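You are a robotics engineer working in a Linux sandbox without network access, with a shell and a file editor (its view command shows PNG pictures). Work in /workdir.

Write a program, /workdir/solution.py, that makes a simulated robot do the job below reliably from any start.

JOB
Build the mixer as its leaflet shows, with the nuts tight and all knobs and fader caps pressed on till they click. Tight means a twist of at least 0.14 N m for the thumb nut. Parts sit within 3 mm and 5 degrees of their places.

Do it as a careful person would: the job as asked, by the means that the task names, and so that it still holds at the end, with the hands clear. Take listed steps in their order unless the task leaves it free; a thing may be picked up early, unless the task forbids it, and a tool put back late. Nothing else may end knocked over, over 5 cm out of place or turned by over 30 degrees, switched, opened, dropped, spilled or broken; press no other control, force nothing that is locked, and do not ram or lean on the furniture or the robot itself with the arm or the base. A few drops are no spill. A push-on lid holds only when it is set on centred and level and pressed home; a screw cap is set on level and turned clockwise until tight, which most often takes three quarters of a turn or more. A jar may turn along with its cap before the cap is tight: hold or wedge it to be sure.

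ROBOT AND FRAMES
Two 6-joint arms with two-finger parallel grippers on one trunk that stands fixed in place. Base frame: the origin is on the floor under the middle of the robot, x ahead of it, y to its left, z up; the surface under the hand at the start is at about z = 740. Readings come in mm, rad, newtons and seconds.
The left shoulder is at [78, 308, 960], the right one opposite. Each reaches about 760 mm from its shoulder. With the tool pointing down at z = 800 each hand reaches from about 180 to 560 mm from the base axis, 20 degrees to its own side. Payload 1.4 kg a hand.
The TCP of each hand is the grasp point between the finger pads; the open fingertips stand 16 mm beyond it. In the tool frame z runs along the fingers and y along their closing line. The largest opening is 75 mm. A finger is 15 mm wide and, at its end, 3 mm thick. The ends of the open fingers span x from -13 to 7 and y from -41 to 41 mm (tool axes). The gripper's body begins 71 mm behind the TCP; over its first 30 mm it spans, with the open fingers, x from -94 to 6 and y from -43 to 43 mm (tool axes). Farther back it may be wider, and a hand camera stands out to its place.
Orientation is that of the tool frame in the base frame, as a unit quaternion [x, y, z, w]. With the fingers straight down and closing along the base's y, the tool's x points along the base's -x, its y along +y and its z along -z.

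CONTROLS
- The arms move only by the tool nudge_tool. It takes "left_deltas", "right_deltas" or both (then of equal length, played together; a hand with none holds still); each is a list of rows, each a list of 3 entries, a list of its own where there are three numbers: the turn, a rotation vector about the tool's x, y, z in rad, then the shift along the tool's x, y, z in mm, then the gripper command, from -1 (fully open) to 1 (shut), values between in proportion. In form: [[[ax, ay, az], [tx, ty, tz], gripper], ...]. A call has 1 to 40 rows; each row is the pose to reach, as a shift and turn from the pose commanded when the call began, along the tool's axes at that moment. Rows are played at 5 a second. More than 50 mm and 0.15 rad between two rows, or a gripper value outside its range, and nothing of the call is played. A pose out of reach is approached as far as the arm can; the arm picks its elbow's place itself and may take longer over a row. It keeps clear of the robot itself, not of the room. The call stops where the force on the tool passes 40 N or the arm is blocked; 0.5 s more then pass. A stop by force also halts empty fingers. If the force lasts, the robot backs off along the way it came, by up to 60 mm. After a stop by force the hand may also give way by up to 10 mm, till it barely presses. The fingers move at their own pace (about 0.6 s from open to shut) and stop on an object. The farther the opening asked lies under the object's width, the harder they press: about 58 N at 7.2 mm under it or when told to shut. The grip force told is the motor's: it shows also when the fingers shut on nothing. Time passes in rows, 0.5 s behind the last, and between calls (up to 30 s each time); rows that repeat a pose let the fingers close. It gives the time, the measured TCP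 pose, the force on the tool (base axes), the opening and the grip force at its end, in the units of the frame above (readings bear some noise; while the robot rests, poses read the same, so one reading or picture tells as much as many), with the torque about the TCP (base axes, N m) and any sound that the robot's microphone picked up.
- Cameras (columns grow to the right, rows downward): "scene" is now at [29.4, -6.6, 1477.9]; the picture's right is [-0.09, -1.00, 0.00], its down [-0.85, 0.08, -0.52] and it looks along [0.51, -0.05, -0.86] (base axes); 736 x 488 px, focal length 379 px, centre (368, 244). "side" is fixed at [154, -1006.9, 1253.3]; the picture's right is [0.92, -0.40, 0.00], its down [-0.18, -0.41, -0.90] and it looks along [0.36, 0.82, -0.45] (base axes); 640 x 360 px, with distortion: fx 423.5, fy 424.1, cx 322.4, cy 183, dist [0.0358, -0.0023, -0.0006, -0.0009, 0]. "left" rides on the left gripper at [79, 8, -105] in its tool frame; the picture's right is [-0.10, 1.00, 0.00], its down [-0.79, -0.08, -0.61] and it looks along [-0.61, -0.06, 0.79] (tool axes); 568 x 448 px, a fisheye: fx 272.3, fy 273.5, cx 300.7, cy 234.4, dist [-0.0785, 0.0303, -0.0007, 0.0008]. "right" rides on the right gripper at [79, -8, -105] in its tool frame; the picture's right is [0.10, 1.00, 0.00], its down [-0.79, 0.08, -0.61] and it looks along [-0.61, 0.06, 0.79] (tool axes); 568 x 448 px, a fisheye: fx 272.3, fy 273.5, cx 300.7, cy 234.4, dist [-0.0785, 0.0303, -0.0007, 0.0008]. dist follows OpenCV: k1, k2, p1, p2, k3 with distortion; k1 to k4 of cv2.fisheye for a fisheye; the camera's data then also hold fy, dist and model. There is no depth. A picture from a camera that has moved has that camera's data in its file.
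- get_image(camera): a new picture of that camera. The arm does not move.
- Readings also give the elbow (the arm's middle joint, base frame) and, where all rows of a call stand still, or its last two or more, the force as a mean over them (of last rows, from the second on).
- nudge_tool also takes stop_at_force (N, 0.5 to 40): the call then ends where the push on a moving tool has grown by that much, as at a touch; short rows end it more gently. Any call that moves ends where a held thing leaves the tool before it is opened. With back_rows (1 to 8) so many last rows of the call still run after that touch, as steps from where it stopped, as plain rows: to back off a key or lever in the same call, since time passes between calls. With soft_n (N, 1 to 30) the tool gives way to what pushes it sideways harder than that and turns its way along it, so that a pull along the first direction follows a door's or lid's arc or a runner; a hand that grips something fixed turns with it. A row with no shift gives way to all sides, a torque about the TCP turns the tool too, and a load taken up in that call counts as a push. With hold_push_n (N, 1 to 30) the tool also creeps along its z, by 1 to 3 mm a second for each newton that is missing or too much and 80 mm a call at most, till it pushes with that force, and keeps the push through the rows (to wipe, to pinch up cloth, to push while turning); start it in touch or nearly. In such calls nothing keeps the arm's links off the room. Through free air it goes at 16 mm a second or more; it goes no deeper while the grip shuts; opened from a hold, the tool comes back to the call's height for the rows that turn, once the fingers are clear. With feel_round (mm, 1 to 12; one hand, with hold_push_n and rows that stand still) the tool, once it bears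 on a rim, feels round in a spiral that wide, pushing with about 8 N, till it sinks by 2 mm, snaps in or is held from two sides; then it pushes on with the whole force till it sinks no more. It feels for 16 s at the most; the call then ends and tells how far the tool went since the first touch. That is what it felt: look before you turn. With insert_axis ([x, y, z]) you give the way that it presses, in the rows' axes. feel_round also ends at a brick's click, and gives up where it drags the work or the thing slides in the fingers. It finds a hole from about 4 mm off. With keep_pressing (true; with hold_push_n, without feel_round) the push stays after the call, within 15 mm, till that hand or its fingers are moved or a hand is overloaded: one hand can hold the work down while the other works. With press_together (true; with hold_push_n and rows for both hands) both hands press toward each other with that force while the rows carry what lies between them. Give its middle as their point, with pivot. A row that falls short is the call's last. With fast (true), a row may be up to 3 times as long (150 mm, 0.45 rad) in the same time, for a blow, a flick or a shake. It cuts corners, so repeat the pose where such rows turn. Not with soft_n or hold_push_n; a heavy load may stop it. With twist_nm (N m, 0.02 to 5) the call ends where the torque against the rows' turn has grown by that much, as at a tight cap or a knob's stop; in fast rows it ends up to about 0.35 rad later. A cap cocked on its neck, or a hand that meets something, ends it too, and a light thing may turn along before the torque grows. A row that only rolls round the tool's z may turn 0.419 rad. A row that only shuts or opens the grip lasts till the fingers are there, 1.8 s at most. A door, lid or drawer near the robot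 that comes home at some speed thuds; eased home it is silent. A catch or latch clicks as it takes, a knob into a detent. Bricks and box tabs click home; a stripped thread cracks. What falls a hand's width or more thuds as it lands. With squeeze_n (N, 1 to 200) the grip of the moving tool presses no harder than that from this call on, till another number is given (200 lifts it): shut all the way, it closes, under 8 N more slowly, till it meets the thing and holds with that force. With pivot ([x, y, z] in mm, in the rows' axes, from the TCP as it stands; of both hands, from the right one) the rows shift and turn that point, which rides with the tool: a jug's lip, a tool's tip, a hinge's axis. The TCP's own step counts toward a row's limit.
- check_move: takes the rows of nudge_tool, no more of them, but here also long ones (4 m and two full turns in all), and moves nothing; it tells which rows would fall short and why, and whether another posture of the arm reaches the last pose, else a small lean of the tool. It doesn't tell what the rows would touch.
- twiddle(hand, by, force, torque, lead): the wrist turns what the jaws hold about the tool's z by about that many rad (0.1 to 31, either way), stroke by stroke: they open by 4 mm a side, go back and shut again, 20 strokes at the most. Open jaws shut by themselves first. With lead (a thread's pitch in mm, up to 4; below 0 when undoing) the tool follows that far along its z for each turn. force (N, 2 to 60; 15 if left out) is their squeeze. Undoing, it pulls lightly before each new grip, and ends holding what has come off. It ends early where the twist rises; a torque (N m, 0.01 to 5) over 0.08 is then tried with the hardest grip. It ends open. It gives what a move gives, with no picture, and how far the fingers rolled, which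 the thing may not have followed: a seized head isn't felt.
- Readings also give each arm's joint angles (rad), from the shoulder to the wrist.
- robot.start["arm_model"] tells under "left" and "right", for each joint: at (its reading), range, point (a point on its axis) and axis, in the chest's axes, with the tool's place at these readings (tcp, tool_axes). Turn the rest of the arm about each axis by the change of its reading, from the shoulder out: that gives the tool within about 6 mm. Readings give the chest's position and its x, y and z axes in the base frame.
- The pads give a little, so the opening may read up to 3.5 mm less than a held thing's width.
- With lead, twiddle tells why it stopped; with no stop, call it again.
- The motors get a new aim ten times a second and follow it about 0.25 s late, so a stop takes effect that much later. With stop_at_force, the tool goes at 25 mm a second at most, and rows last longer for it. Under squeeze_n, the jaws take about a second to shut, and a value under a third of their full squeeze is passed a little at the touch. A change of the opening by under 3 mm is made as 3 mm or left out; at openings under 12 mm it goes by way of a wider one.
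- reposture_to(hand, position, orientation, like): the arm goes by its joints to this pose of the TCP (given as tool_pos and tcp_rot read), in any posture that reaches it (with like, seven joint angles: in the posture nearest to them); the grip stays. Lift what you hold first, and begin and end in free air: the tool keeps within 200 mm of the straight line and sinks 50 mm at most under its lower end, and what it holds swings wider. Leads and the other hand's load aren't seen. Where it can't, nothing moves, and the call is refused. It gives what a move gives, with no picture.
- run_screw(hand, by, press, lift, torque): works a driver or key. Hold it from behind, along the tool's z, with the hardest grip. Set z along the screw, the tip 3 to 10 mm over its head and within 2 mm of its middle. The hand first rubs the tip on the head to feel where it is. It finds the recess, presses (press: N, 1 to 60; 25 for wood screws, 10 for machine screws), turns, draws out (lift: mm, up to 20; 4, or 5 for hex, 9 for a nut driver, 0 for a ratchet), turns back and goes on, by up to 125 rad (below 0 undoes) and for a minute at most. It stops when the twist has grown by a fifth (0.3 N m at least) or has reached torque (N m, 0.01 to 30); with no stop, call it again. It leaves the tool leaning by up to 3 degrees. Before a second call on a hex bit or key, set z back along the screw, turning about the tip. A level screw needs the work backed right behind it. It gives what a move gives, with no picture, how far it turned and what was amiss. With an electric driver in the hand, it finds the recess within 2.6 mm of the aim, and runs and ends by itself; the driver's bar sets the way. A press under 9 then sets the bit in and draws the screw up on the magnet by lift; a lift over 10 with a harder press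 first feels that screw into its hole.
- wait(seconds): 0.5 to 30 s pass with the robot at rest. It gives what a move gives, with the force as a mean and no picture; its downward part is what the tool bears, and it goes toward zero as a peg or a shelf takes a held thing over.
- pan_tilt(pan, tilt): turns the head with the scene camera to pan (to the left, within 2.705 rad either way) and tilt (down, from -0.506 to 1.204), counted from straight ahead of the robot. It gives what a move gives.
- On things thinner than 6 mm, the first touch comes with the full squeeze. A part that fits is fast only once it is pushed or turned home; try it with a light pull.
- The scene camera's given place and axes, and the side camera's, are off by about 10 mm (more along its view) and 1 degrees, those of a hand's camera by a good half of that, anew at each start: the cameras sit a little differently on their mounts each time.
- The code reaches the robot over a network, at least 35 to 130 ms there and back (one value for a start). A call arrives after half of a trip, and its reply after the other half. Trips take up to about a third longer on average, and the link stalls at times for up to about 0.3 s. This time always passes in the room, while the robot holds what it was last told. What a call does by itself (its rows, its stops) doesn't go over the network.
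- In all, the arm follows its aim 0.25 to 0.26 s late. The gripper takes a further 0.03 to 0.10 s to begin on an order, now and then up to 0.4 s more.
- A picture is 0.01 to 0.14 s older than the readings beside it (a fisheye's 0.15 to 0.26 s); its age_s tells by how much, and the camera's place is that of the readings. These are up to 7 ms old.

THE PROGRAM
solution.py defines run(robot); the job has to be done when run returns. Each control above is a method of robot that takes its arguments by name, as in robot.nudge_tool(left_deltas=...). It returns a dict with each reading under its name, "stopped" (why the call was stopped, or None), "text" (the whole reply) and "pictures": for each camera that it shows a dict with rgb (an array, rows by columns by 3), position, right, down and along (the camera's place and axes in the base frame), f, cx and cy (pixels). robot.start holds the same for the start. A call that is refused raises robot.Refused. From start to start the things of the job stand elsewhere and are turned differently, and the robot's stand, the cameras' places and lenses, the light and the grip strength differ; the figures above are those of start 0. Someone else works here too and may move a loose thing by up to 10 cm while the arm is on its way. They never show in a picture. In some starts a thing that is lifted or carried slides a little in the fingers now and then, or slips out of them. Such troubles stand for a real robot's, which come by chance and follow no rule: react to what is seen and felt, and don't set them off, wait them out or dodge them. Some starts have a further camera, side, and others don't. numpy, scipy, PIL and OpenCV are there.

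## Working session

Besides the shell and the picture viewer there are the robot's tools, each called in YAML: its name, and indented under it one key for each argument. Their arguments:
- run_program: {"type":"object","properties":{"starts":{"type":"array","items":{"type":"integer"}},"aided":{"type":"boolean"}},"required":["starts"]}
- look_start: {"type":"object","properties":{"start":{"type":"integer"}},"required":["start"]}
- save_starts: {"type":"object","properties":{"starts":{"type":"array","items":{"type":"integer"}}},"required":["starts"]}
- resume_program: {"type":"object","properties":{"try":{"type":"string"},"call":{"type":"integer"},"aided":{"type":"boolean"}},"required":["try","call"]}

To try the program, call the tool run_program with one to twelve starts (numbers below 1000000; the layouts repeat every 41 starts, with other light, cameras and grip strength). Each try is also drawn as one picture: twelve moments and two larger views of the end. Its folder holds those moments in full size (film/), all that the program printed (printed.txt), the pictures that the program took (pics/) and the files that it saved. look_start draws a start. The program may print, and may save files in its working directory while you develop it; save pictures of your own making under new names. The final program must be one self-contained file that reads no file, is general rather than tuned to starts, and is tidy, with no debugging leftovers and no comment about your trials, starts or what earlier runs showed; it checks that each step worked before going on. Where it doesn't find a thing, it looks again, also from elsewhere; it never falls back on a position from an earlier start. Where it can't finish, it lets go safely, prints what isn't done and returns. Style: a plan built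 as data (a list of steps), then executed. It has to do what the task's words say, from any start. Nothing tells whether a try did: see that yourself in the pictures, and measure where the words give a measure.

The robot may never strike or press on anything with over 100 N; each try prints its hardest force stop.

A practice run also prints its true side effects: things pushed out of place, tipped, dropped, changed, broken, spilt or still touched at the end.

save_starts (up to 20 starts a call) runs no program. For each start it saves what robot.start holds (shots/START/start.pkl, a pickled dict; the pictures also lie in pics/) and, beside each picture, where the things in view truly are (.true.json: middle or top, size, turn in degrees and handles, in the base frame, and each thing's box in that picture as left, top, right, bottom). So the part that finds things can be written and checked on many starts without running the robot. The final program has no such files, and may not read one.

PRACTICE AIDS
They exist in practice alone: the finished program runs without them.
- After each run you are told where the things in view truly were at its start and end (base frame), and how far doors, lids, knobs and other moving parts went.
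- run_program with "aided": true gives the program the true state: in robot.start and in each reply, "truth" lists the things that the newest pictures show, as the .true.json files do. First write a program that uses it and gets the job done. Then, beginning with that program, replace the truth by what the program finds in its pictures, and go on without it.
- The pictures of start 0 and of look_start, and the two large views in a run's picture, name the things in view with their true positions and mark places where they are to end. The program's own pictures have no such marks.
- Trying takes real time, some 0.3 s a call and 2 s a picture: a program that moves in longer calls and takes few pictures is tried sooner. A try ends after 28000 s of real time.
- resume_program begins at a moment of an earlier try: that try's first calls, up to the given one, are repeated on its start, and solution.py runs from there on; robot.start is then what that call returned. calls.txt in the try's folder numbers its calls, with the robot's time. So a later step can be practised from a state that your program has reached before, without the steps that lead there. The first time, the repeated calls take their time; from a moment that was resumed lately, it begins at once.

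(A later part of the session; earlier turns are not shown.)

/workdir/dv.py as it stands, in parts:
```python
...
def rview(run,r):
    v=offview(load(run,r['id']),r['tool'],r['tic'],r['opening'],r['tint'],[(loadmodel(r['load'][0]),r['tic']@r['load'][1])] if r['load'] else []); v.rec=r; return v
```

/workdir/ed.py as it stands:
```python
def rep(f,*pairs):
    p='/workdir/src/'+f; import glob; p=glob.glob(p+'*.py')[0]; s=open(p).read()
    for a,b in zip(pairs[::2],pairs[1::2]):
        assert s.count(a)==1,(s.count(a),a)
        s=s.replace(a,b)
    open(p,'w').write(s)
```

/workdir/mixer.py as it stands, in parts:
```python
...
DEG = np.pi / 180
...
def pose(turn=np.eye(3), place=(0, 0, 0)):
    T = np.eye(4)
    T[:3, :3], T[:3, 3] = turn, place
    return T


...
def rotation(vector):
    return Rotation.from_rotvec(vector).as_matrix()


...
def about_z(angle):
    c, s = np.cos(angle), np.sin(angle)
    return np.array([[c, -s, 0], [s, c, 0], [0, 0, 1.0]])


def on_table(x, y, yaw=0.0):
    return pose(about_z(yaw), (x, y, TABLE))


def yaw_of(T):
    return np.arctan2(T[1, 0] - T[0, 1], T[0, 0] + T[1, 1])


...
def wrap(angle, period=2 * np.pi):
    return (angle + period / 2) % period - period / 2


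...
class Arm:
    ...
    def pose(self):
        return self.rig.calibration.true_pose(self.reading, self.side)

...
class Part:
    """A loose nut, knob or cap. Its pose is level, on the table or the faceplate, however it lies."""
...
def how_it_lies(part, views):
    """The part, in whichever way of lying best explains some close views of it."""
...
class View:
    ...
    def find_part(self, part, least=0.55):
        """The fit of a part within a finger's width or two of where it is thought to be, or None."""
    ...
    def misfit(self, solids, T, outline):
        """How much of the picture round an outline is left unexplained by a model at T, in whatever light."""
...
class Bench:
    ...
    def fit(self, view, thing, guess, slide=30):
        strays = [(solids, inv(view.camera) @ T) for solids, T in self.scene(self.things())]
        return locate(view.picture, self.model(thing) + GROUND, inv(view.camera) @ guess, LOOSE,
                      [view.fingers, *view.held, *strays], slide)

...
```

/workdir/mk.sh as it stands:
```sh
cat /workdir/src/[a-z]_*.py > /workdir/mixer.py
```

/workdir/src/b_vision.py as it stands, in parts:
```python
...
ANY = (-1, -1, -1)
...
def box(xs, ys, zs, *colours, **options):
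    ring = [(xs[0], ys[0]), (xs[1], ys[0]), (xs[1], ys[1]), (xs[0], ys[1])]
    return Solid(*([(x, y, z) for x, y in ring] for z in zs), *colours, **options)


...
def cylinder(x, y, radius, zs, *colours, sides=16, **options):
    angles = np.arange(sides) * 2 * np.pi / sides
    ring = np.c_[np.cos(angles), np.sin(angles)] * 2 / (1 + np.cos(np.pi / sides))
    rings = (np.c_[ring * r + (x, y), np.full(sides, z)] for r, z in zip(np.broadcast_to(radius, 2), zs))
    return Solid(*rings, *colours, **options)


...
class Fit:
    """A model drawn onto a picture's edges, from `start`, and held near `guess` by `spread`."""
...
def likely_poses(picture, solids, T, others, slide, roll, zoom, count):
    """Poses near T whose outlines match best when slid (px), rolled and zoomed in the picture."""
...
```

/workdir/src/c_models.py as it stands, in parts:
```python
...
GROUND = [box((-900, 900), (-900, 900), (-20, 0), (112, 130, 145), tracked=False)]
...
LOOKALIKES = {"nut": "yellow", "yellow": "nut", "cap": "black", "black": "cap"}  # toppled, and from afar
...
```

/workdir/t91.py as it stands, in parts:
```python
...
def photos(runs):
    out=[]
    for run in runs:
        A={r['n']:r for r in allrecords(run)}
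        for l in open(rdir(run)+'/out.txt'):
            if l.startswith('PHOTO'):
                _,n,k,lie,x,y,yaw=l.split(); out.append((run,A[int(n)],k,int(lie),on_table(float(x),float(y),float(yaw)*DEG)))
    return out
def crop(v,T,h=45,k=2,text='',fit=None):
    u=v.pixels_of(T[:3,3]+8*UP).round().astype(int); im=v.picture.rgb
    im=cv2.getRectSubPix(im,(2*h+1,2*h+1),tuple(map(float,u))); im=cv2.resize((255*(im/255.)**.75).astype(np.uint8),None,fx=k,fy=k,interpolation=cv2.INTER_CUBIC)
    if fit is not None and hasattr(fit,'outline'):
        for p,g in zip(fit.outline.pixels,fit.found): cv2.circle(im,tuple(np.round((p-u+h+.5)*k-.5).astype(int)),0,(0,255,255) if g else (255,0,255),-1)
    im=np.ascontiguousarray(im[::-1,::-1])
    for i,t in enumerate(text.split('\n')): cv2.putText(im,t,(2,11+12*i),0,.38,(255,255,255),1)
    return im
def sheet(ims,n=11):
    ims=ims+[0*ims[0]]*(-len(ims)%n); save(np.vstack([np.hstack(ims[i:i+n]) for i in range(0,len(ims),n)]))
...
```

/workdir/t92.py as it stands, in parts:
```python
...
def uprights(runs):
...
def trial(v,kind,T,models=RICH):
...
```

```bash
cd /workdir && cat > t96.py <<'EOF'
from t92 import *
def table(part,views):
    kinds = {part.kind, LOOKALIKES.get(part.kind, part.kind)}
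    trials = [Part(kind, part.pose, part.weight, lie) for kind in sorted(kinds) for lie in range(kind != part.kind, 3)]
    trials = [Part(trial.kind, trial.pose @ pose(about_z(yaw * DEG)), trial.weight, trial.lie) for trial in trials
              for yaw in range(0, 360 if trial.lie == 1 else 180 if trial.has_sides else 1, 30)]
    rows=[]; ims=[]
    for view in views:
        fits = {trial: fit for trial in trials if (fit := view.find_part(trial, 0.35))}
        best = max(fits.values(), key=lambda fit: fit.merit, default=None)
        if not best: continue
        misfits = {trial: view.misfit(trial.solids, fit.pose, best.outline) for trial, fit in fits.items()}
        gaps = np.log([misfits.get(trial, np.inf) / min(misfits.values()) for trial in trials])
        keys=sorted({(t.kind,t.lie) for t in trials},key=lambda k:(k[0]!=part.kind,k[1]))
        rows.append(([round(min(g for g,t in zip(gaps,trials) if (t.kind,t.lie)==k),2) for k in keys],[round(max([f.quality for t,f in fits.items() if (t.kind,t.lie)==k],default=0),2) for k in keys]))
        ims.append(crop(view,part.pose,h=30,k=3))
    return rows,ims
def one(p):
    v=rview(p[0],p[1]); _,_,k,lie,T=p
    return k,lie,p[1]['n'],table(Part(k,on_table(*T[:2,3]+(3,-2),1.)),[v])
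if __name__=='__main__':
    P=[p for p in photos(['069_start96','069_start100'])+uprights([x.split('/')[-1] for x in glob.glob('runs/063_*')]) if p[2]=='cap']
    with mp.Pool(2) as pool: R=pool.map(one,P)
    ims=[]
    for k,lie,n,(rows,im) in R:
        print(k,lie,n,*[np.array(x) for r in rows for x in r])
        if lie or len(ims)<28: ims+=im
    sheet(ims[:32],8)
EOF
OMP_NUM_THREADS=1 python t96.py
```

```text
cap 1 105 [0.   0.17 0.07  inf  inf] [0.5  0.49 0.61 0.   0.  ]
cap 1 107 [0.   0.01 0.07 1.01 0.94] [0.68 0.69 0.83 0.4  0.38]
cap 1 109 [0.02 0.   0.04 0.99  inf] [0.68 0.75 0.8  0.44 0.  ]
cap 1 111 [0.   0.07 0.08  inf  inf] [0.52 0.45 0.61 0.   0.  ]
cap 2 127 [0.17 0.23 0.    inf  inf] [0.68 0.84 0.84 0.   0.  ]
cap 2 129 [0.29 0.37 0.   1.25  inf] [0.72 1.   1.   0.5  0.  ]
cap 2 131 [0.14 0.18 0.    inf  inf] [0.82 0.97 0.99 0.   0.  ]
cap 1 286 [0.   0.08 0.07  inf  inf] [0.65 0.58 0.8  0.   0.  ]
cap 1 288 [0.   0.14 0.11 1.13  inf] [0.72 0.68 1.   0.45 0.  ]
cap 1 290 [0.   0.05 0.05  inf  inf] [0.6  0.6  0.74 0.   0.  ]
cap 1 292 [0.   0.18 0.06 1.07  inf] [0.77 0.72 0.99 0.36 0.  ]
cap 2 305 [0.14 0.14 0.   0.97  inf] [0.65 0.99 0.8  0.51 0.  ]
cap 2 307 [0.13 0.11 0.    inf  inf] [0.64 0.75 0.79 0.   0.  ]
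cap 2 309 [0.17 0.22 0.   0.74 0.87] [0.65 0.83 0.77 0.43 0.39]
cap 1 105 [0.08 0.   0.12 0.4   inf] [0.62 0.55 0.73 0.42 0.  ]
cap 1 107 [0.   0.07 0.07  inf  inf] [0.39 0.51 0.53 0.   0.  ]
cap 1 109 [0.   0.05 0.06  inf  inf] [0.74 0.76 0.9  0.   0.  ]
cap 1 111 [0.07 0.   0.12 0.6   inf] [0.59 0.54 0.72 0.41 0.  ]
cap 2 126 [0.05 0.04 0.   0.55 0.43] [0.65 0.87 0.75 0.42 0.44]
cap 2 128 [0.09 0.09 0.   0.66  inf] [0.53 0.69 0.68 0.45 0.  ]
cap 2 130 [0.05 0.04 0.   0.43 0.37] [0.69 0.98 0.85 0.45 0.46]
cap 0 26 [0.   0.17 0.18 1.38  inf] [0.81 0.8  0.79 0.38 0.  ]
cap 0 920 [0.   0.05 0.07 0.4   inf] [0.92 0.9  0.92 0.45 0.  ]
cap 0 957 [0.   0.12 0.2   inf  inf] [0.87 0.95 0.95 0.   0.  ]
cap 0 1014 [0.   0.09 0.16 0.81  inf] [0.86 0.98 0.94 0.36 0.  ]
cap 0 54 [0.   0.12 0.15 1.    inf] [0.94 0.97 0.95 0.39 0.  ]
cap 0 1030 [0.   0.04 0.09 0.41  inf] [0.91 0.95 0.95 0.52 0.  ]
cap 0 1071 [0.   0.07 0.14 0.93  inf] [0.91 0.9  0.92 0.4  0.  ]
cap 0 1118 [0.   0.08 0.14 0.95  inf] [0.9  0.98 0.9  0.36 0.  ]
cap 0 55 [0.   0.1  0.12 1.09  inf] [0.7  0.77 0.75 0.41 0.  ]
cap 0 72 [0.   0.05 0.06 0.08  inf] [0.82 0.81 0.91 0.51 0.  ]
cap 0 861 [0.   0.04 0.09 0.21  inf] [0.86 0.87 0.93 0.7  0.  ]
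cap 0 892 [0.   0.08 0.16 0.98  inf] [0.81 0.91 0.85 0.39 0.  ]
cap 0 936 [0.   0.22 0.29  inf  inf] [0.78 0.77 0.77 0.   0.  ]
cap 0 42 [0.   0.04 0.06 0.25  inf] [0.94 0.9  0.92 0.45 0.  ]
cap 0 100 [0.   0.06 0.07  inf  inf] [0.91 0.97 0.98 0.   0.  ]
cap 0 116 [0.   0.04 0.06 0.1   inf] [0.95 0.93 0.94 0.57 0.  ]
cap 0 1015 [0.   0.02 0.06 0.25  inf] [0.91 0.91 0.95 0.55 0.  ]
cap 0 1050 [0.   0.02 0.06 0.18  inf] [0.95 0.95 0.95 0.62 0.  ]
cap 0 1079 [0.   0.03 0.06 0.26  inf] [0.91 0.92 0.91 0.45 0.  ]
cap 0 60 [0.   0.09 0.08 0.55  inf] [0.88 0.86 0.89 0.45 0.  ]
cap 0 102 [0.   0.08 0.08  inf  inf] [0.9  0.84 0.9  0.   0.  ]
cap 0 175 [0.   0.05 0.12 0.7   inf] [0.92 0.96 0.96 0.38 0.  ]
cap 0 1026 [0.   0.09 0.14  inf  inf] [0.81 0.84 0.89 0.   0.  ]
cap 0 1058 [0.   0.07 0.14 0.8   inf] [0.92 0.98 0.92 0.38 0.  ]
cap 0 1091 [0.   0.07 0.12  inf  inf] [0.78 0.83 0.78 0.   0.  ]
cap 0 53 [0.   0.17 0.17 1.23  inf] [0.8  0.77 0.77 0.35 0.  ]
cap 0 66 [0.   0.08 0.15 1.08  inf] [0.78 0.85 0.85 0.46 0.  ]
cap 0 890 [0.   0.03 0.08 0.39  inf] [0.91 0.94 0.93 0.57 0.  ]
cap 0 927 [0.   0.09 0.17 1.12  inf] [0.91 0.97 0.97 0.42 0.  ]
cap 0 962 [0.   0.07 0.06 0.31  inf] [0.87 0.84 0.86 0.48 0.  ]
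cap 0 941 [0.   0.08 0.15 0.75  inf] [0.89 0.96 0.95 0.45 0.  ]
cap 0 969 [0.   0.26 0.24  inf  inf] [0.75 0.72 0.73 0.   0.  ]
cap 0 1008 [0.   0.1  0.09 0.37  inf] [0.81 0.77 0.8  0.4  0.  ]
cap 0 58 [0.   0.14 0.22 1.61  inf] [0.8  0.76 0.77 0.44 0.  ]
cap 0 1033 [0.   0.03 0.06 0.16  inf] [0.92 0.93 0.94 0.59 0.  ]
cap 0 1060 [0.   0.13 0.17  inf  inf] [0.92 0.99 0.93 0.   0.  ]
cap 0 1088 [0.   0.13 0.12  inf  inf] [0.94 0.92 0.96 0.   0.  ]
```

View /workdir/v/a.png

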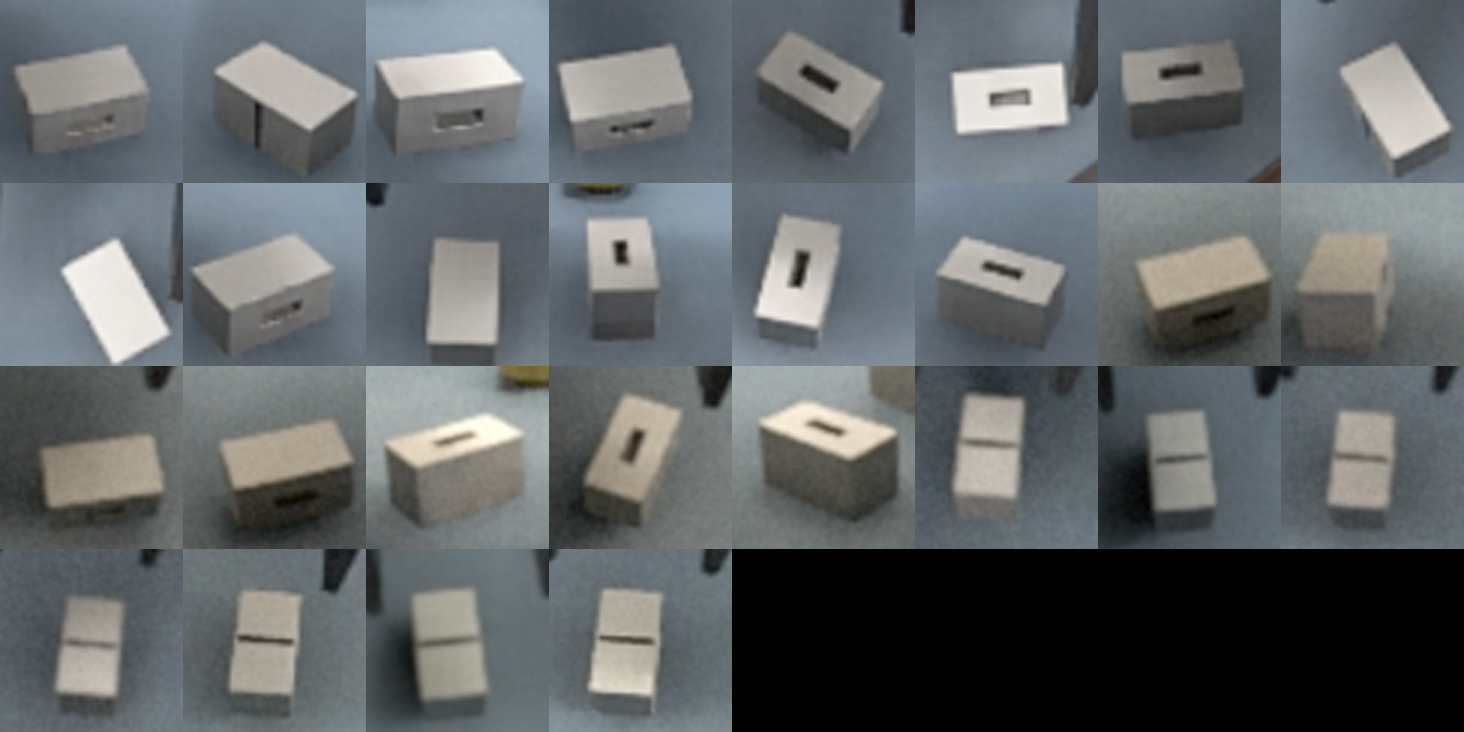

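```bash
cd /workdir && cat src/b_vision.py; grep -h -A12 '"fader cap' shots/1/pics/*.true.json 2>/dev/null | head -20; ls shots/1 | head
```

```text
# ---------------------------------------------------------------- pictures and outline fitting

ANY = (-1, -1, -1)
OPPONENT = np.array([[0.4, 0.55, 0.25], [0.95, -1.05, 0.1], [0.45, 0.45, -0.9]])
BODY_ROW = 325  # the gripper's body fills a hand camera's picture from this row on


class Picture:
    """A camera's picture with its lens model. Points are in the camera's own frame."""

    def __init__(self, data):
        self.rgb = np.asarray(data["rgb"])
        axes = Rotation.from_matrix(np.array([data["right"], data["down"], data["along"]]).T)
        self.pose = pose(axes.as_matrix(), data["position"])
        self.focal = np.array([data["f"], data.get("fy", data["f"])])
        self.centre = np.array([data["cx"], data["cy"]])
        self.fisheye = data["dist"] if data.get("model") == "fisheye" else None

    def stretch(self, angle):
        return np.polyval([*self.fisheye[::-1], 1], angle ** 2)

    def project(self, points):
        if self.fisheye is None:
            return points[..., :2] / points[..., 2:] * self.focal + self.centre
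        radius = norm(points[..., :2], axis=-1) + 1e-9
        angle = np.minimum(np.arctan2(radius, points[..., 2]), 1.6)
        return points[..., :2] * (angle * self.stretch(angle) / radius)[..., None] * self.focal + self.centre

    def rays(self, pixels):
        flat = (np.asarray(pixels, float) - self.centre) / self.focal
        radius = norm(flat, axis=-1) + 1e-9
        angle = np.arctan(radius)
        if self.fisheye is not None:
            for _ in range(8):
                angle = radius / self.stretch(angle)
        return np.concatenate([flat * (np.sin(angle) / radius)[..., None], np.cos(angle)[..., None]], -1)

    def shows(self, pixels, rim=5):
        rows, columns = self.rgb.shape[:2]
        if self.fisheye is None:
            return ((pixels > rim) & (pixels < [columns - 1 - rim, rows - 1 - rim])).all(-1)
        inside = ((pixels > rim) & (pixels < [columns - 1 - rim, BODY_ROW])).all(-1)
        return inside & (norm((pixels - self.centre) / self.focal, axis=-1) < 0.98)

    def colours(self, pixels):
        pixels = pixels.astype(np.float32)
        return cv2.remap(self.rgb, pixels[..., 0], pixels[..., 1], cv2.INTER_LINEAR).astype(float)

    @functools.lru_cache(maxsize=4)
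    def gradients(self, blur):
        smooth = cv2.GaussianBlur(self.rgb.astype(np.float32), (0, 0), blur)
        level = cv2.GaussianBlur(smooth.mean(2), (0, 0), 3)[..., None]
        gain = (130 / (level + 30)) ** 0.7 * blur / 8
        smooth = smooth @ OPPONENT.T.astype(np.float32)
        return [cv2.Sobel(smooth, cv2.CV_32F, *way) * gain for way in ((1, 0), (0, 1))]


class Solid:
    """A convex body between two matching polygons. flat: a mark on a surface; vivid: known by its hue alone."""

    def __init__(self, lower, upper, top, side=None, tracked=True, flat=False, vivid=False):
        V = self.corners = np.vstack([lower, upper]).astype(float)
        n = len(lower)
        i, j = np.arange(n), (np.arange(n) + 1) % n
        self.middle = V.mean(0)
        self.radius = norm(V - self.middle, axis=1).max()
        normals = np.vstack([np.cross(V[j + n] - V[i], V[i + n] - V[j]), np.cross(V[1] - V[0], V[2] - V[1]),
                             np.cross(V[n + 1] - V[n], V[n + 2] - V[n + 1])])
        faces = np.vstack([(V[i] + V[j] + V[i + n] + V[j + n]) / 4, V[:n].mean(0), V[n:].mean(0)])
        outward = np.sign(((faces - self.middle) * normals).sum(1))
        self.normals = normals * (outward / norm(normals, axis=1))[:, None]
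        self.offsets = (self.normals * faces).sum(1)
        edges = np.vstack([np.c_[i + n, j + n, i, 0 * i + n + 1], np.c_[i, j, i, 0 * i + n], np.c_[j, j + n, i, j]])
        self.edges = edges[:n] if flat else edges  # two corners and two faces each
        self.sharp = (self.normals[self.edges[:, 2]] * self.normals[self.edges[:, 3]]).sum(1) < 0.6
        self.top, self.side = top, np.multiply(top, 0.62) if side is None else side
        self.colours = np.where((self.normals[:, 2] > 0.6)[:, None] | flat, top, self.side).astype(float)
        self.tracked, self.flat, self.vivid = tracked, flat, vivid

    def at(self, T):
        return Solid(*np.split(apply(T, self.corners), 2), self.top, self.side, self.tracked, self.flat, self.vivid)

    def painted(self, colours):
        other = copy.copy(self)
        other.colours = colours
        return other


def box(xs, ys, zs, *colours, **options):
    ring = [(xs[0], ys[0]), (xs[1], ys[0]), (xs[1], ys[1]), (xs[0], ys[1])]
    return Solid(*([(x, y, z) for x, y in ring] for z in zs), *colours, **options)


def around(middle, half):
    return middle - half, middle + half


def cylinder(x, y, radius, zs, *colours, sides=16, **options):
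    angles = np.arange(sides) * 2 * np.pi / sides
    ring = np.c_[np.cos(angles), np.sin(angles)] * 2 / (1 + np.cos(np.pi / sides))
    rings = (np.c_[ring * r + (x, y), np.full(sides, z)] for r, z in zip(np.broadcast_to(radius, 2), zs))
    return Solid(*rings, *colours, **options)


def corners_of(solids):
    return np.vstack([solid.corners for solid in solids])


def cast(scene, rays):
    """Colour, index and distance of the solid that each ray meets. scene: (solids, pose) pairs."""
    colour, index, depth = np.full((len(rays), 3), -1.0), np.full(len(rays), -1), np.full(len(rays), np.inf)
    count = itertools.count()
    for solids, T in scene:
        eye, ways = -T[:3, 3] @ T[:3, :3], rays @ T[:3, :3]
        for solid, k in zip(solids, count):
            sight = solid.middle - eye
            tangent = sight @ sight - solid.radius ** 2
            near = np.nonzero(ways @ sight > (np.sqrt(tangent) if tangent > 0 else -np.inf))[0]
            if len(near):
                slope = ways[near] @ solid.normals.T
                reach = (solid.offsets - solid.normals @ eye) / np.where(abs(slope) < 1e-9, 1e-9, slope)
                entries = np.where(slope <= -1e-9, reach, -np.inf)
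                entry, leave = entries.max(1), np.where(slope > -1e-9, reach, np.inf).min(1)
                hit = (0 < entry) & (entry < leave) & (entry < depth[near])
                near = near[hit]
                colour[near], index[near], depth[near] = solid.colours[entries.argmax(1)[hit]], k, entry[hit]
    return colour, index, depth


class Outline:
    """The visible edge points of a model, with their normals and colour steps in a picture."""

    def __init__(self, picture, solids, T, others=(), spacing=4.0):
        self.picture = picture
        eye = -T[:3, 3] @ T[:3, :3]
        ends, owner = [], []
        for k, solid in enumerate(solids):
            if solid.tracked:
                a, b = (solid.normals @ eye > solid.offsets)[solid.edges[:, 2:]].T
                ends.append(solid.corners[solid.edges[(a != b) | (a & b & solid.sharp), :2]])
                owner += [k] * len(ends[-1])
        ends = np.vstack(ends)
        lengths = norm(np.diff(picture.project(apply(T, ends)), axis=1)[:, 0], axis=1)
        counts = np.minimum(lengths / spacing + np.arange(len(ends)) * 0.618 % 1, 60).astype(int)
        edge = np.repeat(np.arange(len(ends)), counts)
        part = (np.arange(len(edge)) - (np.cumsum(counts) - counts)[edge] + 0.5) / counts[edge]
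        along = (ends[:, 1] - ends[:, 0])[edge]
        self.points, self.owner = ends[edge, 0] + part[:, None] * along, np.array(owner, int)[edge]
        self.pixels = picture.project(apply(T, self.points))
        along = picture.project(apply(T, self.points + along * 1e-3)) - self.pixels
        self.normals = along[:, ::-1] * [-1, 1] / (norm(along, axis=1)[:, None] + 1e-12)
        self.steps, self.vivid = np.zeros_like(self.points), np.array([solid.vivid for solid in solids])[self.owner]
        self.keep(picture.shows(self.pixels))
        beside = np.vstack([self.pixels + 0.6 * self.normals, self.pixels - 0.6 * self.normals])
        colour, index, depth = (np.array(np.split(a, 2)) for a in cast([(solids, T), *others], picture.rays(beside)))
        own = index == self.owner
        in_front = np.where(own, np.inf, depth).min(0) > norm(apply(T, self.points), axis=1) - 6
        unknown = colour[..., 0] < 0
        steps = (colour[0] - colour[1]) @ OPPONENT.T
        sizes = norm(steps, axis=1)
        steps[self.vivid, 0] = 0
        self.steps = np.where(unknown.any(0)[:, None], 0, steps / (norm(steps, axis=1)[:, None] + 1e-9))
        self.keep(own.any(0) & in_front & (unknown.any(0) | (sizes > 22)) & ~(unknown.all(0) & own.all(0)))

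    def __len__(self):
        return len(self.points)

    def keep(self, which):
        for name in ("points", "owner", "pixels", "normals", "steps", "vivid"):
            setattr(self, name, getattr(self, name)[which])

    def response(self, offsets, blur):
        """How strongly the picture shows each point's edge at the given pixel offsets from it."""
        at = (self.pixels[:, None] + offsets).astype(np.float32)
        gx, gy = (cv2.remap(g, at[..., 0], at[..., 1], cv2.INTER_CUBIC if blur < 1 else cv2.INTER_LINEAR)
                  for g in self.picture.gradients(blur))
        nx, ny = self.normals.T[..., None, None].astype(np.float32)
        across, along = gx * nx + gy * ny, gy * nx - gx * ny
        size = norm(across, axis=-1)
        terms = across * self.steps[:, None].astype(np.float32)
        hue = terms[..., 1] + terms[..., 2]
        expected = hue + np.where(self.vivid[:, None], np.minimum(0.7 * abs(across[..., 0]), 2 * hue), terms[..., 0])
        match = np.where(self.steps.any(1)[:, None], expected, 0.7 * size)
        return match * np.clip(match / (np.hypot(size, 1.5 * norm(along, axis=-1)) + 1e-3), 0, 1)

    def nearest_edges(self, reach):
        """For each point the offset of the best edge along its normal, and a weight for it."""
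        way = np.arange(-reach - 0.5, reach + 0.51, 0.5)
        offsets, aside = way[:, None] * self.normals[:, None], 0.8 * self.normals[:, None, ::-1] * [1, -1]
        r = sum(self.response(offsets + s * aside, 0.8 if reach < 6 else 1.2) for s in (-1, 1)) / 2
        mid = r[:, 1:-1]
        peaks = (mid >= r[:, :-2]) & (mid > r[:, 2:]) & (mid > 2.2)
        merit = peaks * mid / (mid + 6) * np.exp(-0.7 * (way[1:-1] / reach) ** 2)
        best = merit.argmax(1)
        a, b, c = (r[np.arange(len(r)), best + k] for k in range(3))
        between = 0.25 * np.clip((a - c) / np.minimum(a - 2 * b + c, -1e-6), -1, 1)
        return way[best + 1] + between, (merit.max(1) > 0) * b / (b + 6)

    def jacobian(self, T, normals):
        """Pixel shifts along the normals for a small turn and shift of the model in its own frame."""
        points = apply(T, self.points)
        pixels = self.picture.project(points)
        slopes = np.stack([((self.picture.project(points + 0.01 * axis) - pixels) * normals).sum(1) * 100
                           for axis in T[:3, :3].T], 1)
        return np.c_[np.cross(self.points, slopes), slopes]


class Fit:
    """A model drawn onto a picture's edges, from `start`, and held near `guess` by `spread`."""

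    def __init__(self, picture, solids, guess, spread, others=(), start=None, reaches=(10, 6, 4, 2.5, 2), spacing=4.0):
        self.pose, self.quality, self.merit = guess if start is None else start, 0.0, 0.0
        prior = np.diag(np.asarray(spread, float) ** -2)
        for reach in reaches:
            outline = Outline(picture, solids, self.pose, others, spacing)
            if len(outline) < 8:
                return
            offsets, strength = outline.nearest_edges(reach)
            A, away, x = outline.jacobian(self.pose, outline.normals), untwist(inv(guess) @ self.pose), np.zeros(6)
            for limit in np.geomspace(reach * 1.3, max(reach * 0.4, 1.3), 6):
                weights = strength * np.clip(1 - ((offsets - A @ x) / limit) ** 2, 0, 1) ** 2 / (reach * 0.35) ** 2
                x = np.linalg.solve(A.T @ (A * weights[:, None]) + prior, A.T @ (weights * offsets) - prior @ away)
            self.pose = self.pose @ twist(x)
        self.outline, self.found = outline, (strength > 0) & (abs(offsets - A @ x) < 1)
        self.quality = self.found.mean()
        self.merit = self.quality * len(outline) ** 0.3


def likely_poses(picture, solids, T, others, slide, roll, zoom, count):
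    """Poses near T whose outlines match best when slid (px), rolled and zoomed in the picture."""
    outline = Outline(picture, solids, T, others, 5.0)
    if len(outline) < 8:
        return []
    outline.keep(np.random.default_rng(0).permutation(len(outline))[:300])
    n, step, middle = len(outline), 2.5, outline.pixels.mean(0)
    spokes = outline.pixels - middle
    size = norm(spokes, axis=1).max()
    half, pad = int(slide / step) + 1, int(size * np.hypot(roll, zoom) / step) + 2
    line = np.arange(-half - pad, half + pad + 1) * step
    r = outline.response(np.stack(np.meshgrid(line, line), -1).reshape(-1, 2), 1.6).reshape(n, len(line), -1)
    windows = np.lib.stride_tricks.sliding_window_view(r / (r + 6), (2 * half + 1,) * 2, axis=(1, 2))
    trials = []
    for angle, scale in itertools.product(*(np.arange(-int(v * size / 4), int(v * size / 4) + 1) * 4 / size
                                            for v in (roll, zoom))):
        warped = (1 + scale) * spokes @ about_z(angle)[:2, :2]
        column, row = (np.round((warped - spokes) / step).astype(int) + pad).T
        scores = windows[np.arange(n), row, column].sum(0)
        best = np.array(np.unravel_index(scores.argmax(), scores.shape))
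        trials.append((scores.max(), middle + warped + step * (best[::-1] - half)))
    chosen, poses = [], []
    for _, pixels in sorted(trials, key=lambda trial: -trial[0]):
        if len(chosen) < count and all(norm(pixels - other, axis=1).mean() > 5 for other in chosen):
            chosen.append(pixels)
            X, damping = T, np.diag(np.array([0.01, 0.01, 0.05, 30, 30, 30]) ** -2)
            for _ in range(3):
                A = np.vstack([outline.jacobian(X, axis) for axis in np.eye(2)])
                miss = (pixels - picture.project(apply(X, outline.points))).T.ravel()
                X = X @ twist(np.linalg.solve(A.T @ A / n + damping, A.T @ miss / n))
            poses.append(X)
    return poses


def locate(picture, solids, guess, spread, others=(), slide=40, roll=6 * DEG, zoom=0.08, count=3):
    """The best fit of a model whose pose in the camera's frame is roughly known."""
    starts = [guess] + likely_poses(picture, solids, guess, others, slide, roll, zoom, count)
    return max((Fit(picture, solids, guess, spread, others, start) for start in starts), key=lambda fit: fit.merit)


pics
start.pkl
```

```bash
cd /workdir && cat > t97.py <<'EOF'
from t92 import *
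def one(p):
    v=rview(p[0],p[1]); _,_,k,lie,T=p; C=inv(v.camera); out=[]; ims=[]
    if lie==1: pass
    for w,h in ((13.2,12.4),(12.4,13.2),(13,13),(14,12),(12,14),(13,14)):
        S=[box((-w/2,w/2),(-11.9,11.9),(0,h),(215,205,195),ANY)]+GROUND; fs=[]
        for y in range(0,180,30):
            g=C@T@pose(about_z(y*DEG))
            fs+=[Fit(v.picture,S,g,(1e-3,1e-3,.5,20,20,6),[v.fingers],s,reaches=(5,3,2,2),spacing=2.) for s in likely_poses(v.picture,S,g,[v.fingers],28,20*DEG,0,2)]
        f=max(fs,key=lambda f:f.merit); out.append(f.quality)
    t=[Part('cap',T@pose(about_z(y*DEG)),1,1) for y in range(0,360,30)]; fs=[f for x in t if (f:=v.find_part(x,.2))]; f=max(fs,key=lambda f:f.merit)
    return lie,p[1]['n'],out,crop(v,T,h=30,k=3,fit=f)
if __name__=='__main__':
    P=[p for p in photos(['069_start96','069_start100']) if p[2]=='cap']
    with mp.Pool(2) as pool: R=pool.map(one,P)
    for r in R: print(r[0],r[1],np.array(r[2]))
    sheet([r[3] for r in R if r[0]==1],6)
EOF
OMP_NUM_THREADS=1 python t97.py
```

```text
1 105 [0.83 0.62 0.81 0.84 0.6  0.63]
1 107 [0.84 0.61 0.8  0.83 0.54 0.7 ]
1 109 [0.96 0.74 0.94 0.95 0.67 0.72]
1 111 [0.85 0.61 0.67 0.93 0.63 0.65]
2 127 [0.9  0.9  0.91 0.9  0.9  0.9 ]
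2 129 [1. 1. 1. 1. 1. 1.]
2 131 [0.97 0.94 0.97 0.97 0.95 0.98]
1 286 [0.81 0.73 0.79 0.83 0.72 0.7 ]
1 288 [1.   0.67 1.   1.   0.66 1.  ]
1 290 [0.92 0.68 0.92 0.93 0.6  0.66]
1 292 [1.   0.7  0.97 0.99 0.7  0.83]
2 305 [0.77 0.96 0.88 0.67 0.81 0.95]
2 307 [0.97 0.85 0.98 0.8  0.8  0.95]
2 309 [0.77 0.83 0.82 0.75 0.81 0.82]
1 105 [0.74 0.59 0.73 0.71 0.49 0.64]
1 107 [0.74 0.58 0.71 0.83 0.58 0.66]
1 109 [0.9  0.73 0.92 0.91 0.69 0.87]
1 111 [0.72 0.56 0.71 0.73 0.5  0.67]
2 126 [0.74 0.83 0.81 0.71 0.87 0.9 ]
2 128 [0.78 0.78 0.78 0.69 0.57 0.78]
2 130 [0.76 0.96 0.96 0.69 0.96 0.96]
```

View /workdir/v/a.png

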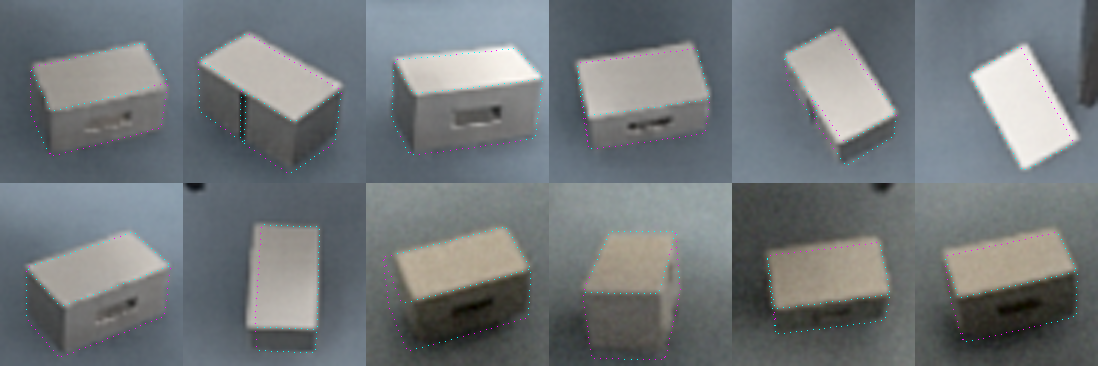

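```bash
cd /workdir && cat > e1.py <<'EOF'
from ed import rep
rep('c','''    if kind == "cap":
        hole = box((-1.8, 1.8), (-4.5, 4.5), (0, -0.02), ANY, tracked=False, flat=True)
    else:
        hole = cylinder(0, 0, 3.3, (0, -0.02), ANY, tracked=False, flat=True)
    T = pose(rotation([0, lie * 90 * DEG, 0]))
''','''    T = pose(rotation([0, lie * 90 * DEG, 0]))
    if kind == "cap":
        hole = box((-1.8, 1.8), (-4.5, 4.5), (0, -0.02), ANY, tracked=False, flat=True)
        T[[0, 2], [2, 0]] *= 1.08, 0.93  # whichever face is uppermost looks wider for being bright
    else:
        hole = cylinder(0, 0, 3.3, (0, -0.02), ANY, tracked=False, flat=True)
''')
EOF
python e1.py && sh mk.sh && OMP_NUM_THREADS=1 python t96.py | cut -c1-75 | head -34
```

```text
cap 1 105 [0.05 0.   0.12  inf  inf] [0.5  0.62 0.61 0.   0.  ]
cap 1 107 [0.16 0.   0.23 1.17 1.1 ] [0.68 0.84 0.83 0.4  0.38]
cap 1 109 [0.1  0.   0.12 1.08  inf] [0.68 0.79 0.8  0.44 0.  ]
cap 1 111 [0.17 0.   0.26  inf  inf] [0.52 0.62 0.61 0.   0.  ]
cap 2 127 [0.17 0.2  0.    inf  inf] [0.68 0.84 0.84 0.   0.  ]
cap 2 129 [0.3  0.33 0.   1.24  inf] [0.72 1.   1.   0.5  0.  ]
cap 2 131 [0.14 0.13 0.    inf  inf] [0.82 1.   0.99 0.   0.  ]
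cap 1 286 [0.11 0.   0.16  inf  inf] [0.65 0.81 0.8  0.   0.  ]
cap 1 288 [0.13 0.   0.25 1.26  inf] [0.72 1.   1.   0.45 0.  ]
cap 1 290 [0.06 0.   0.11  inf  inf] [0.6  0.73 0.74 0.   0.  ]
cap 1 292 [0.1  0.   0.16 1.16  inf] [0.77 0.99 0.99 0.36 0.  ]
cap 2 305 [0.14 0.15 0.   0.97  inf] [0.65 0.8  0.8  0.51 0.  ]
cap 2 307 [0.13 0.12 0.    inf  inf] [0.64 0.89 0.79 0.   0.  ]
cap 2 309 [0.17 0.21 0.   0.75 0.89] [0.65 0.77 0.77 0.43 0.39]
cap 1 105 [0.1  0.   0.15 0.43  inf] [0.62 0.73 0.73 0.42 0.  ]
cap 1 107 [0.07 0.   0.14  inf  inf] [0.39 0.52 0.53 0.   0.  ]
cap 1 109 [0.1  0.   0.15  inf  inf] [0.74 0.9  0.9  0.   0.  ]
cap 1 111 [0.1  0.   0.15 0.63  inf] [0.59 0.72 0.72 0.41 0.  ]
cap 2 126 [0.05 0.1  0.   0.57 0.45] [0.65 0.71 0.75 0.42 0.44]
cap 2 128 [0.09 0.09 0.   0.66  inf] [0.53 0.66 0.68 0.45 0.  ]
cap 2 130 [0.05 0.09 0.   0.43 0.38] [0.69 0.85 0.85 0.45 0.46]
cap 0 26 [0.   0.11 0.18 1.38  inf] [0.81 0.8  0.79 0.38 0.  ]
cap 0 920 [0.   0.05 0.07 0.4   inf] [0.92 0.93 0.92 0.45 0.  ]
cap 0 957 [0.   0.13 0.18  inf  inf] [0.87 0.95 0.95 0.   0.  ]
cap 0 1014 [0.   0.07 0.15 0.79  inf] [0.86 0.95 0.94 0.36 0.  ]
cap 0 54 [0.   0.16 0.15 1.    inf] [0.94 0.95 0.95 0.39 0.  ]
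cap 0 1030 [0.   0.06 0.09 0.41  inf] [0.91 0.96 0.95 0.52 0.  ]
cap 0 1071 [0.   0.08 0.14 0.93  inf] [0.91 0.92 0.92 0.4  0.  ]
cap 0 1118 [0.   0.09 0.14 0.95  inf] [0.9  0.9  0.9  0.36 0.  ]
cap 0 55 [0.   0.05 0.12 1.08  inf] [0.7  0.77 0.75 0.41 0.  ]
cap 0 72 [0.   0.04 0.06 0.07  inf] [0.82 0.92 0.91 0.51 0.  ]
cap 0 861 [0.   0.05 0.08 0.18  inf] [0.86 0.95 0.93 0.7  0.  ]
cap 0 892 [0.   0.09 0.19 1.08  inf] [0.81 0.87 0.85 0.39 0.  ]
cap 0 936 [0.   0.16 0.29  inf  inf] [0.78 0.77 0.77 0.   0.  ]
```

```bash
cd /workdir && cat > e1.py <<'EOF'
from ed import rep
rep('e','''    scores, poses = np.zeros(len(trials)), {}
''','''    doubts = [0.02 * (trial.lie > 0) + 0.08 * (trial.lie == 1 and trial.kind != "cap") for trial in trials]
    scores, poses = np.array([0.1 * (trial.kind != part.kind) for trial in trials]), {}
''','''np.minimum(gaps, 0.6) + [(0, 0.1, 0.02)[trial.lie] for trial in trials]''','''np.minimum(gaps, 0.6) + doubts''')
EOF
python e1.py && sh mk.sh && cat > t95.py <<'EOF'
from t92 import *
import time
def one(g):
    g,swap=g; V=[rview(p[0],p[1]) for p in g]; _,_,k,lie,T=g[0]
    try: f=how_it_lies(Part(LOOKALIKES[k] if swap else k,on_table(*T[:2,3]+(3,-2),1.)),V)
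    except Trouble: return k,lie,'none',-1,0,g[0][1]['n']
    return k,lie,f.kind,f.lie,int(wrap(yaw_of(f.pose)-yaw_of(T))/DEG) if lie==1 else 0,g[0][1]['n'],swap
if __name__=='__main__':
    t=time.time(); G=[list(g)[:3] for _,g in itertools.groupby(photos(['069_start96','069_start100']),lambda p:(p[0],p[2],p[3]))]
    G=[(g,0) for g in G]+[(g,1) for g in G if g[0][2] in LOOKALIKES]
    G+=[([p],0) for p in uprights([x.split('/')[-1] for x in glob.glob('runs/063_*')])]
    with mp.Pool(2) as pool: R=pool.map(one,G)
    print(len(R),time.time()-t); print([r for r in R if r[1] and r[:2]==r[2:4]]); print('WRONG',[r for r in R if r[:2]!=r[2:4]])
EOF
OMP_NUM_THREADS=1 python t95.py
```

```text
212 127.44889974594116
[('nut', 1, 'nut', 1, 6, 39, 0), ('nut', 2, 'nut', 2, 0, 62, 0), ('red', 1, 'red', 1, -1, 83, 0), ('cap', 1, 'cap', 1, 0, 105, 0), ('cap', 2, 'cap', 2, 0, 127, 0), ('black', 1, 'black', 1, 0, 150, 0), ('black', 2, 'black', 2, 0, 173, 0), ('yellow', 1, 'yellow', 1, 2, 196, 0), ('blue', 1, 'blue', 1, 0, 220, 0), ('blue', 2, 'blue', 2, 0, 240, 0), ('nut', 1, 'nut', 1, -1, 263, 0), ('cap', 1, 'cap', 1, 0, 286, 0), ('cap', 2, 'cap', 2, 0, 305, 0), ('nut', 1, 'nut', 1, 0, 37, 0), ('red', 1, 'red', 1, 1, 63, 0), ('red', 2, 'red', 2, 0, 85, 0), ('cap', 1, 'cap', 1, -3, 105, 0), ('cap', 2, 'cap', 2, 0, 126, 0), ('black', 1, 'black', 1, -1, 147, 0), ('yellow', 1, 'yellow', 1, 0, 169, 0), ('blue', 1, 'blue', 1, 0, 192, 0), ('nut', 1, 'nut', 1, 3, 215, 0), ('nut', 1, 'nut', 1, 6, 39, 1), ('nut', 2, 'nut', 2, 0, 62, 1), ('cap', 1, 'cap', 1, 0, 105, 1), ('cap', 2, 'cap', 2, 0, 127, 1), ('black', 1, 'black', 1, 0, 150, 1), ('black', 2, 'black', 2, 0, 173, 1), ('yellow', 1, 'yellow', 1, 2, 196, 1), ('nut', 1, 'nut', 1, -1, 263, 1), ('cap', 1, 'cap', 1, 0, 286, 1), ('cap', 2, 'cap',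 2, 0, 305, 1), ('nut', 1, 'nut', 1, 0, 37, 1), ('cap', 1, 'cap', 1, -3, 105, 1), ('cap', 2, 'cap', 2, 0, 126, 1), ('black', 1, 'black', 1, -1, 147, 1), ('yellow', 1, 'yellow', 1, 0, 169, 1)]
WRONG [('nut', 1, 'yellow', 0, -17, 215, 1), ('black', 0, 'black', 1, 0, 791, 0), ('nut', 0, 'nut', 1, 0, 203, 0)]
```

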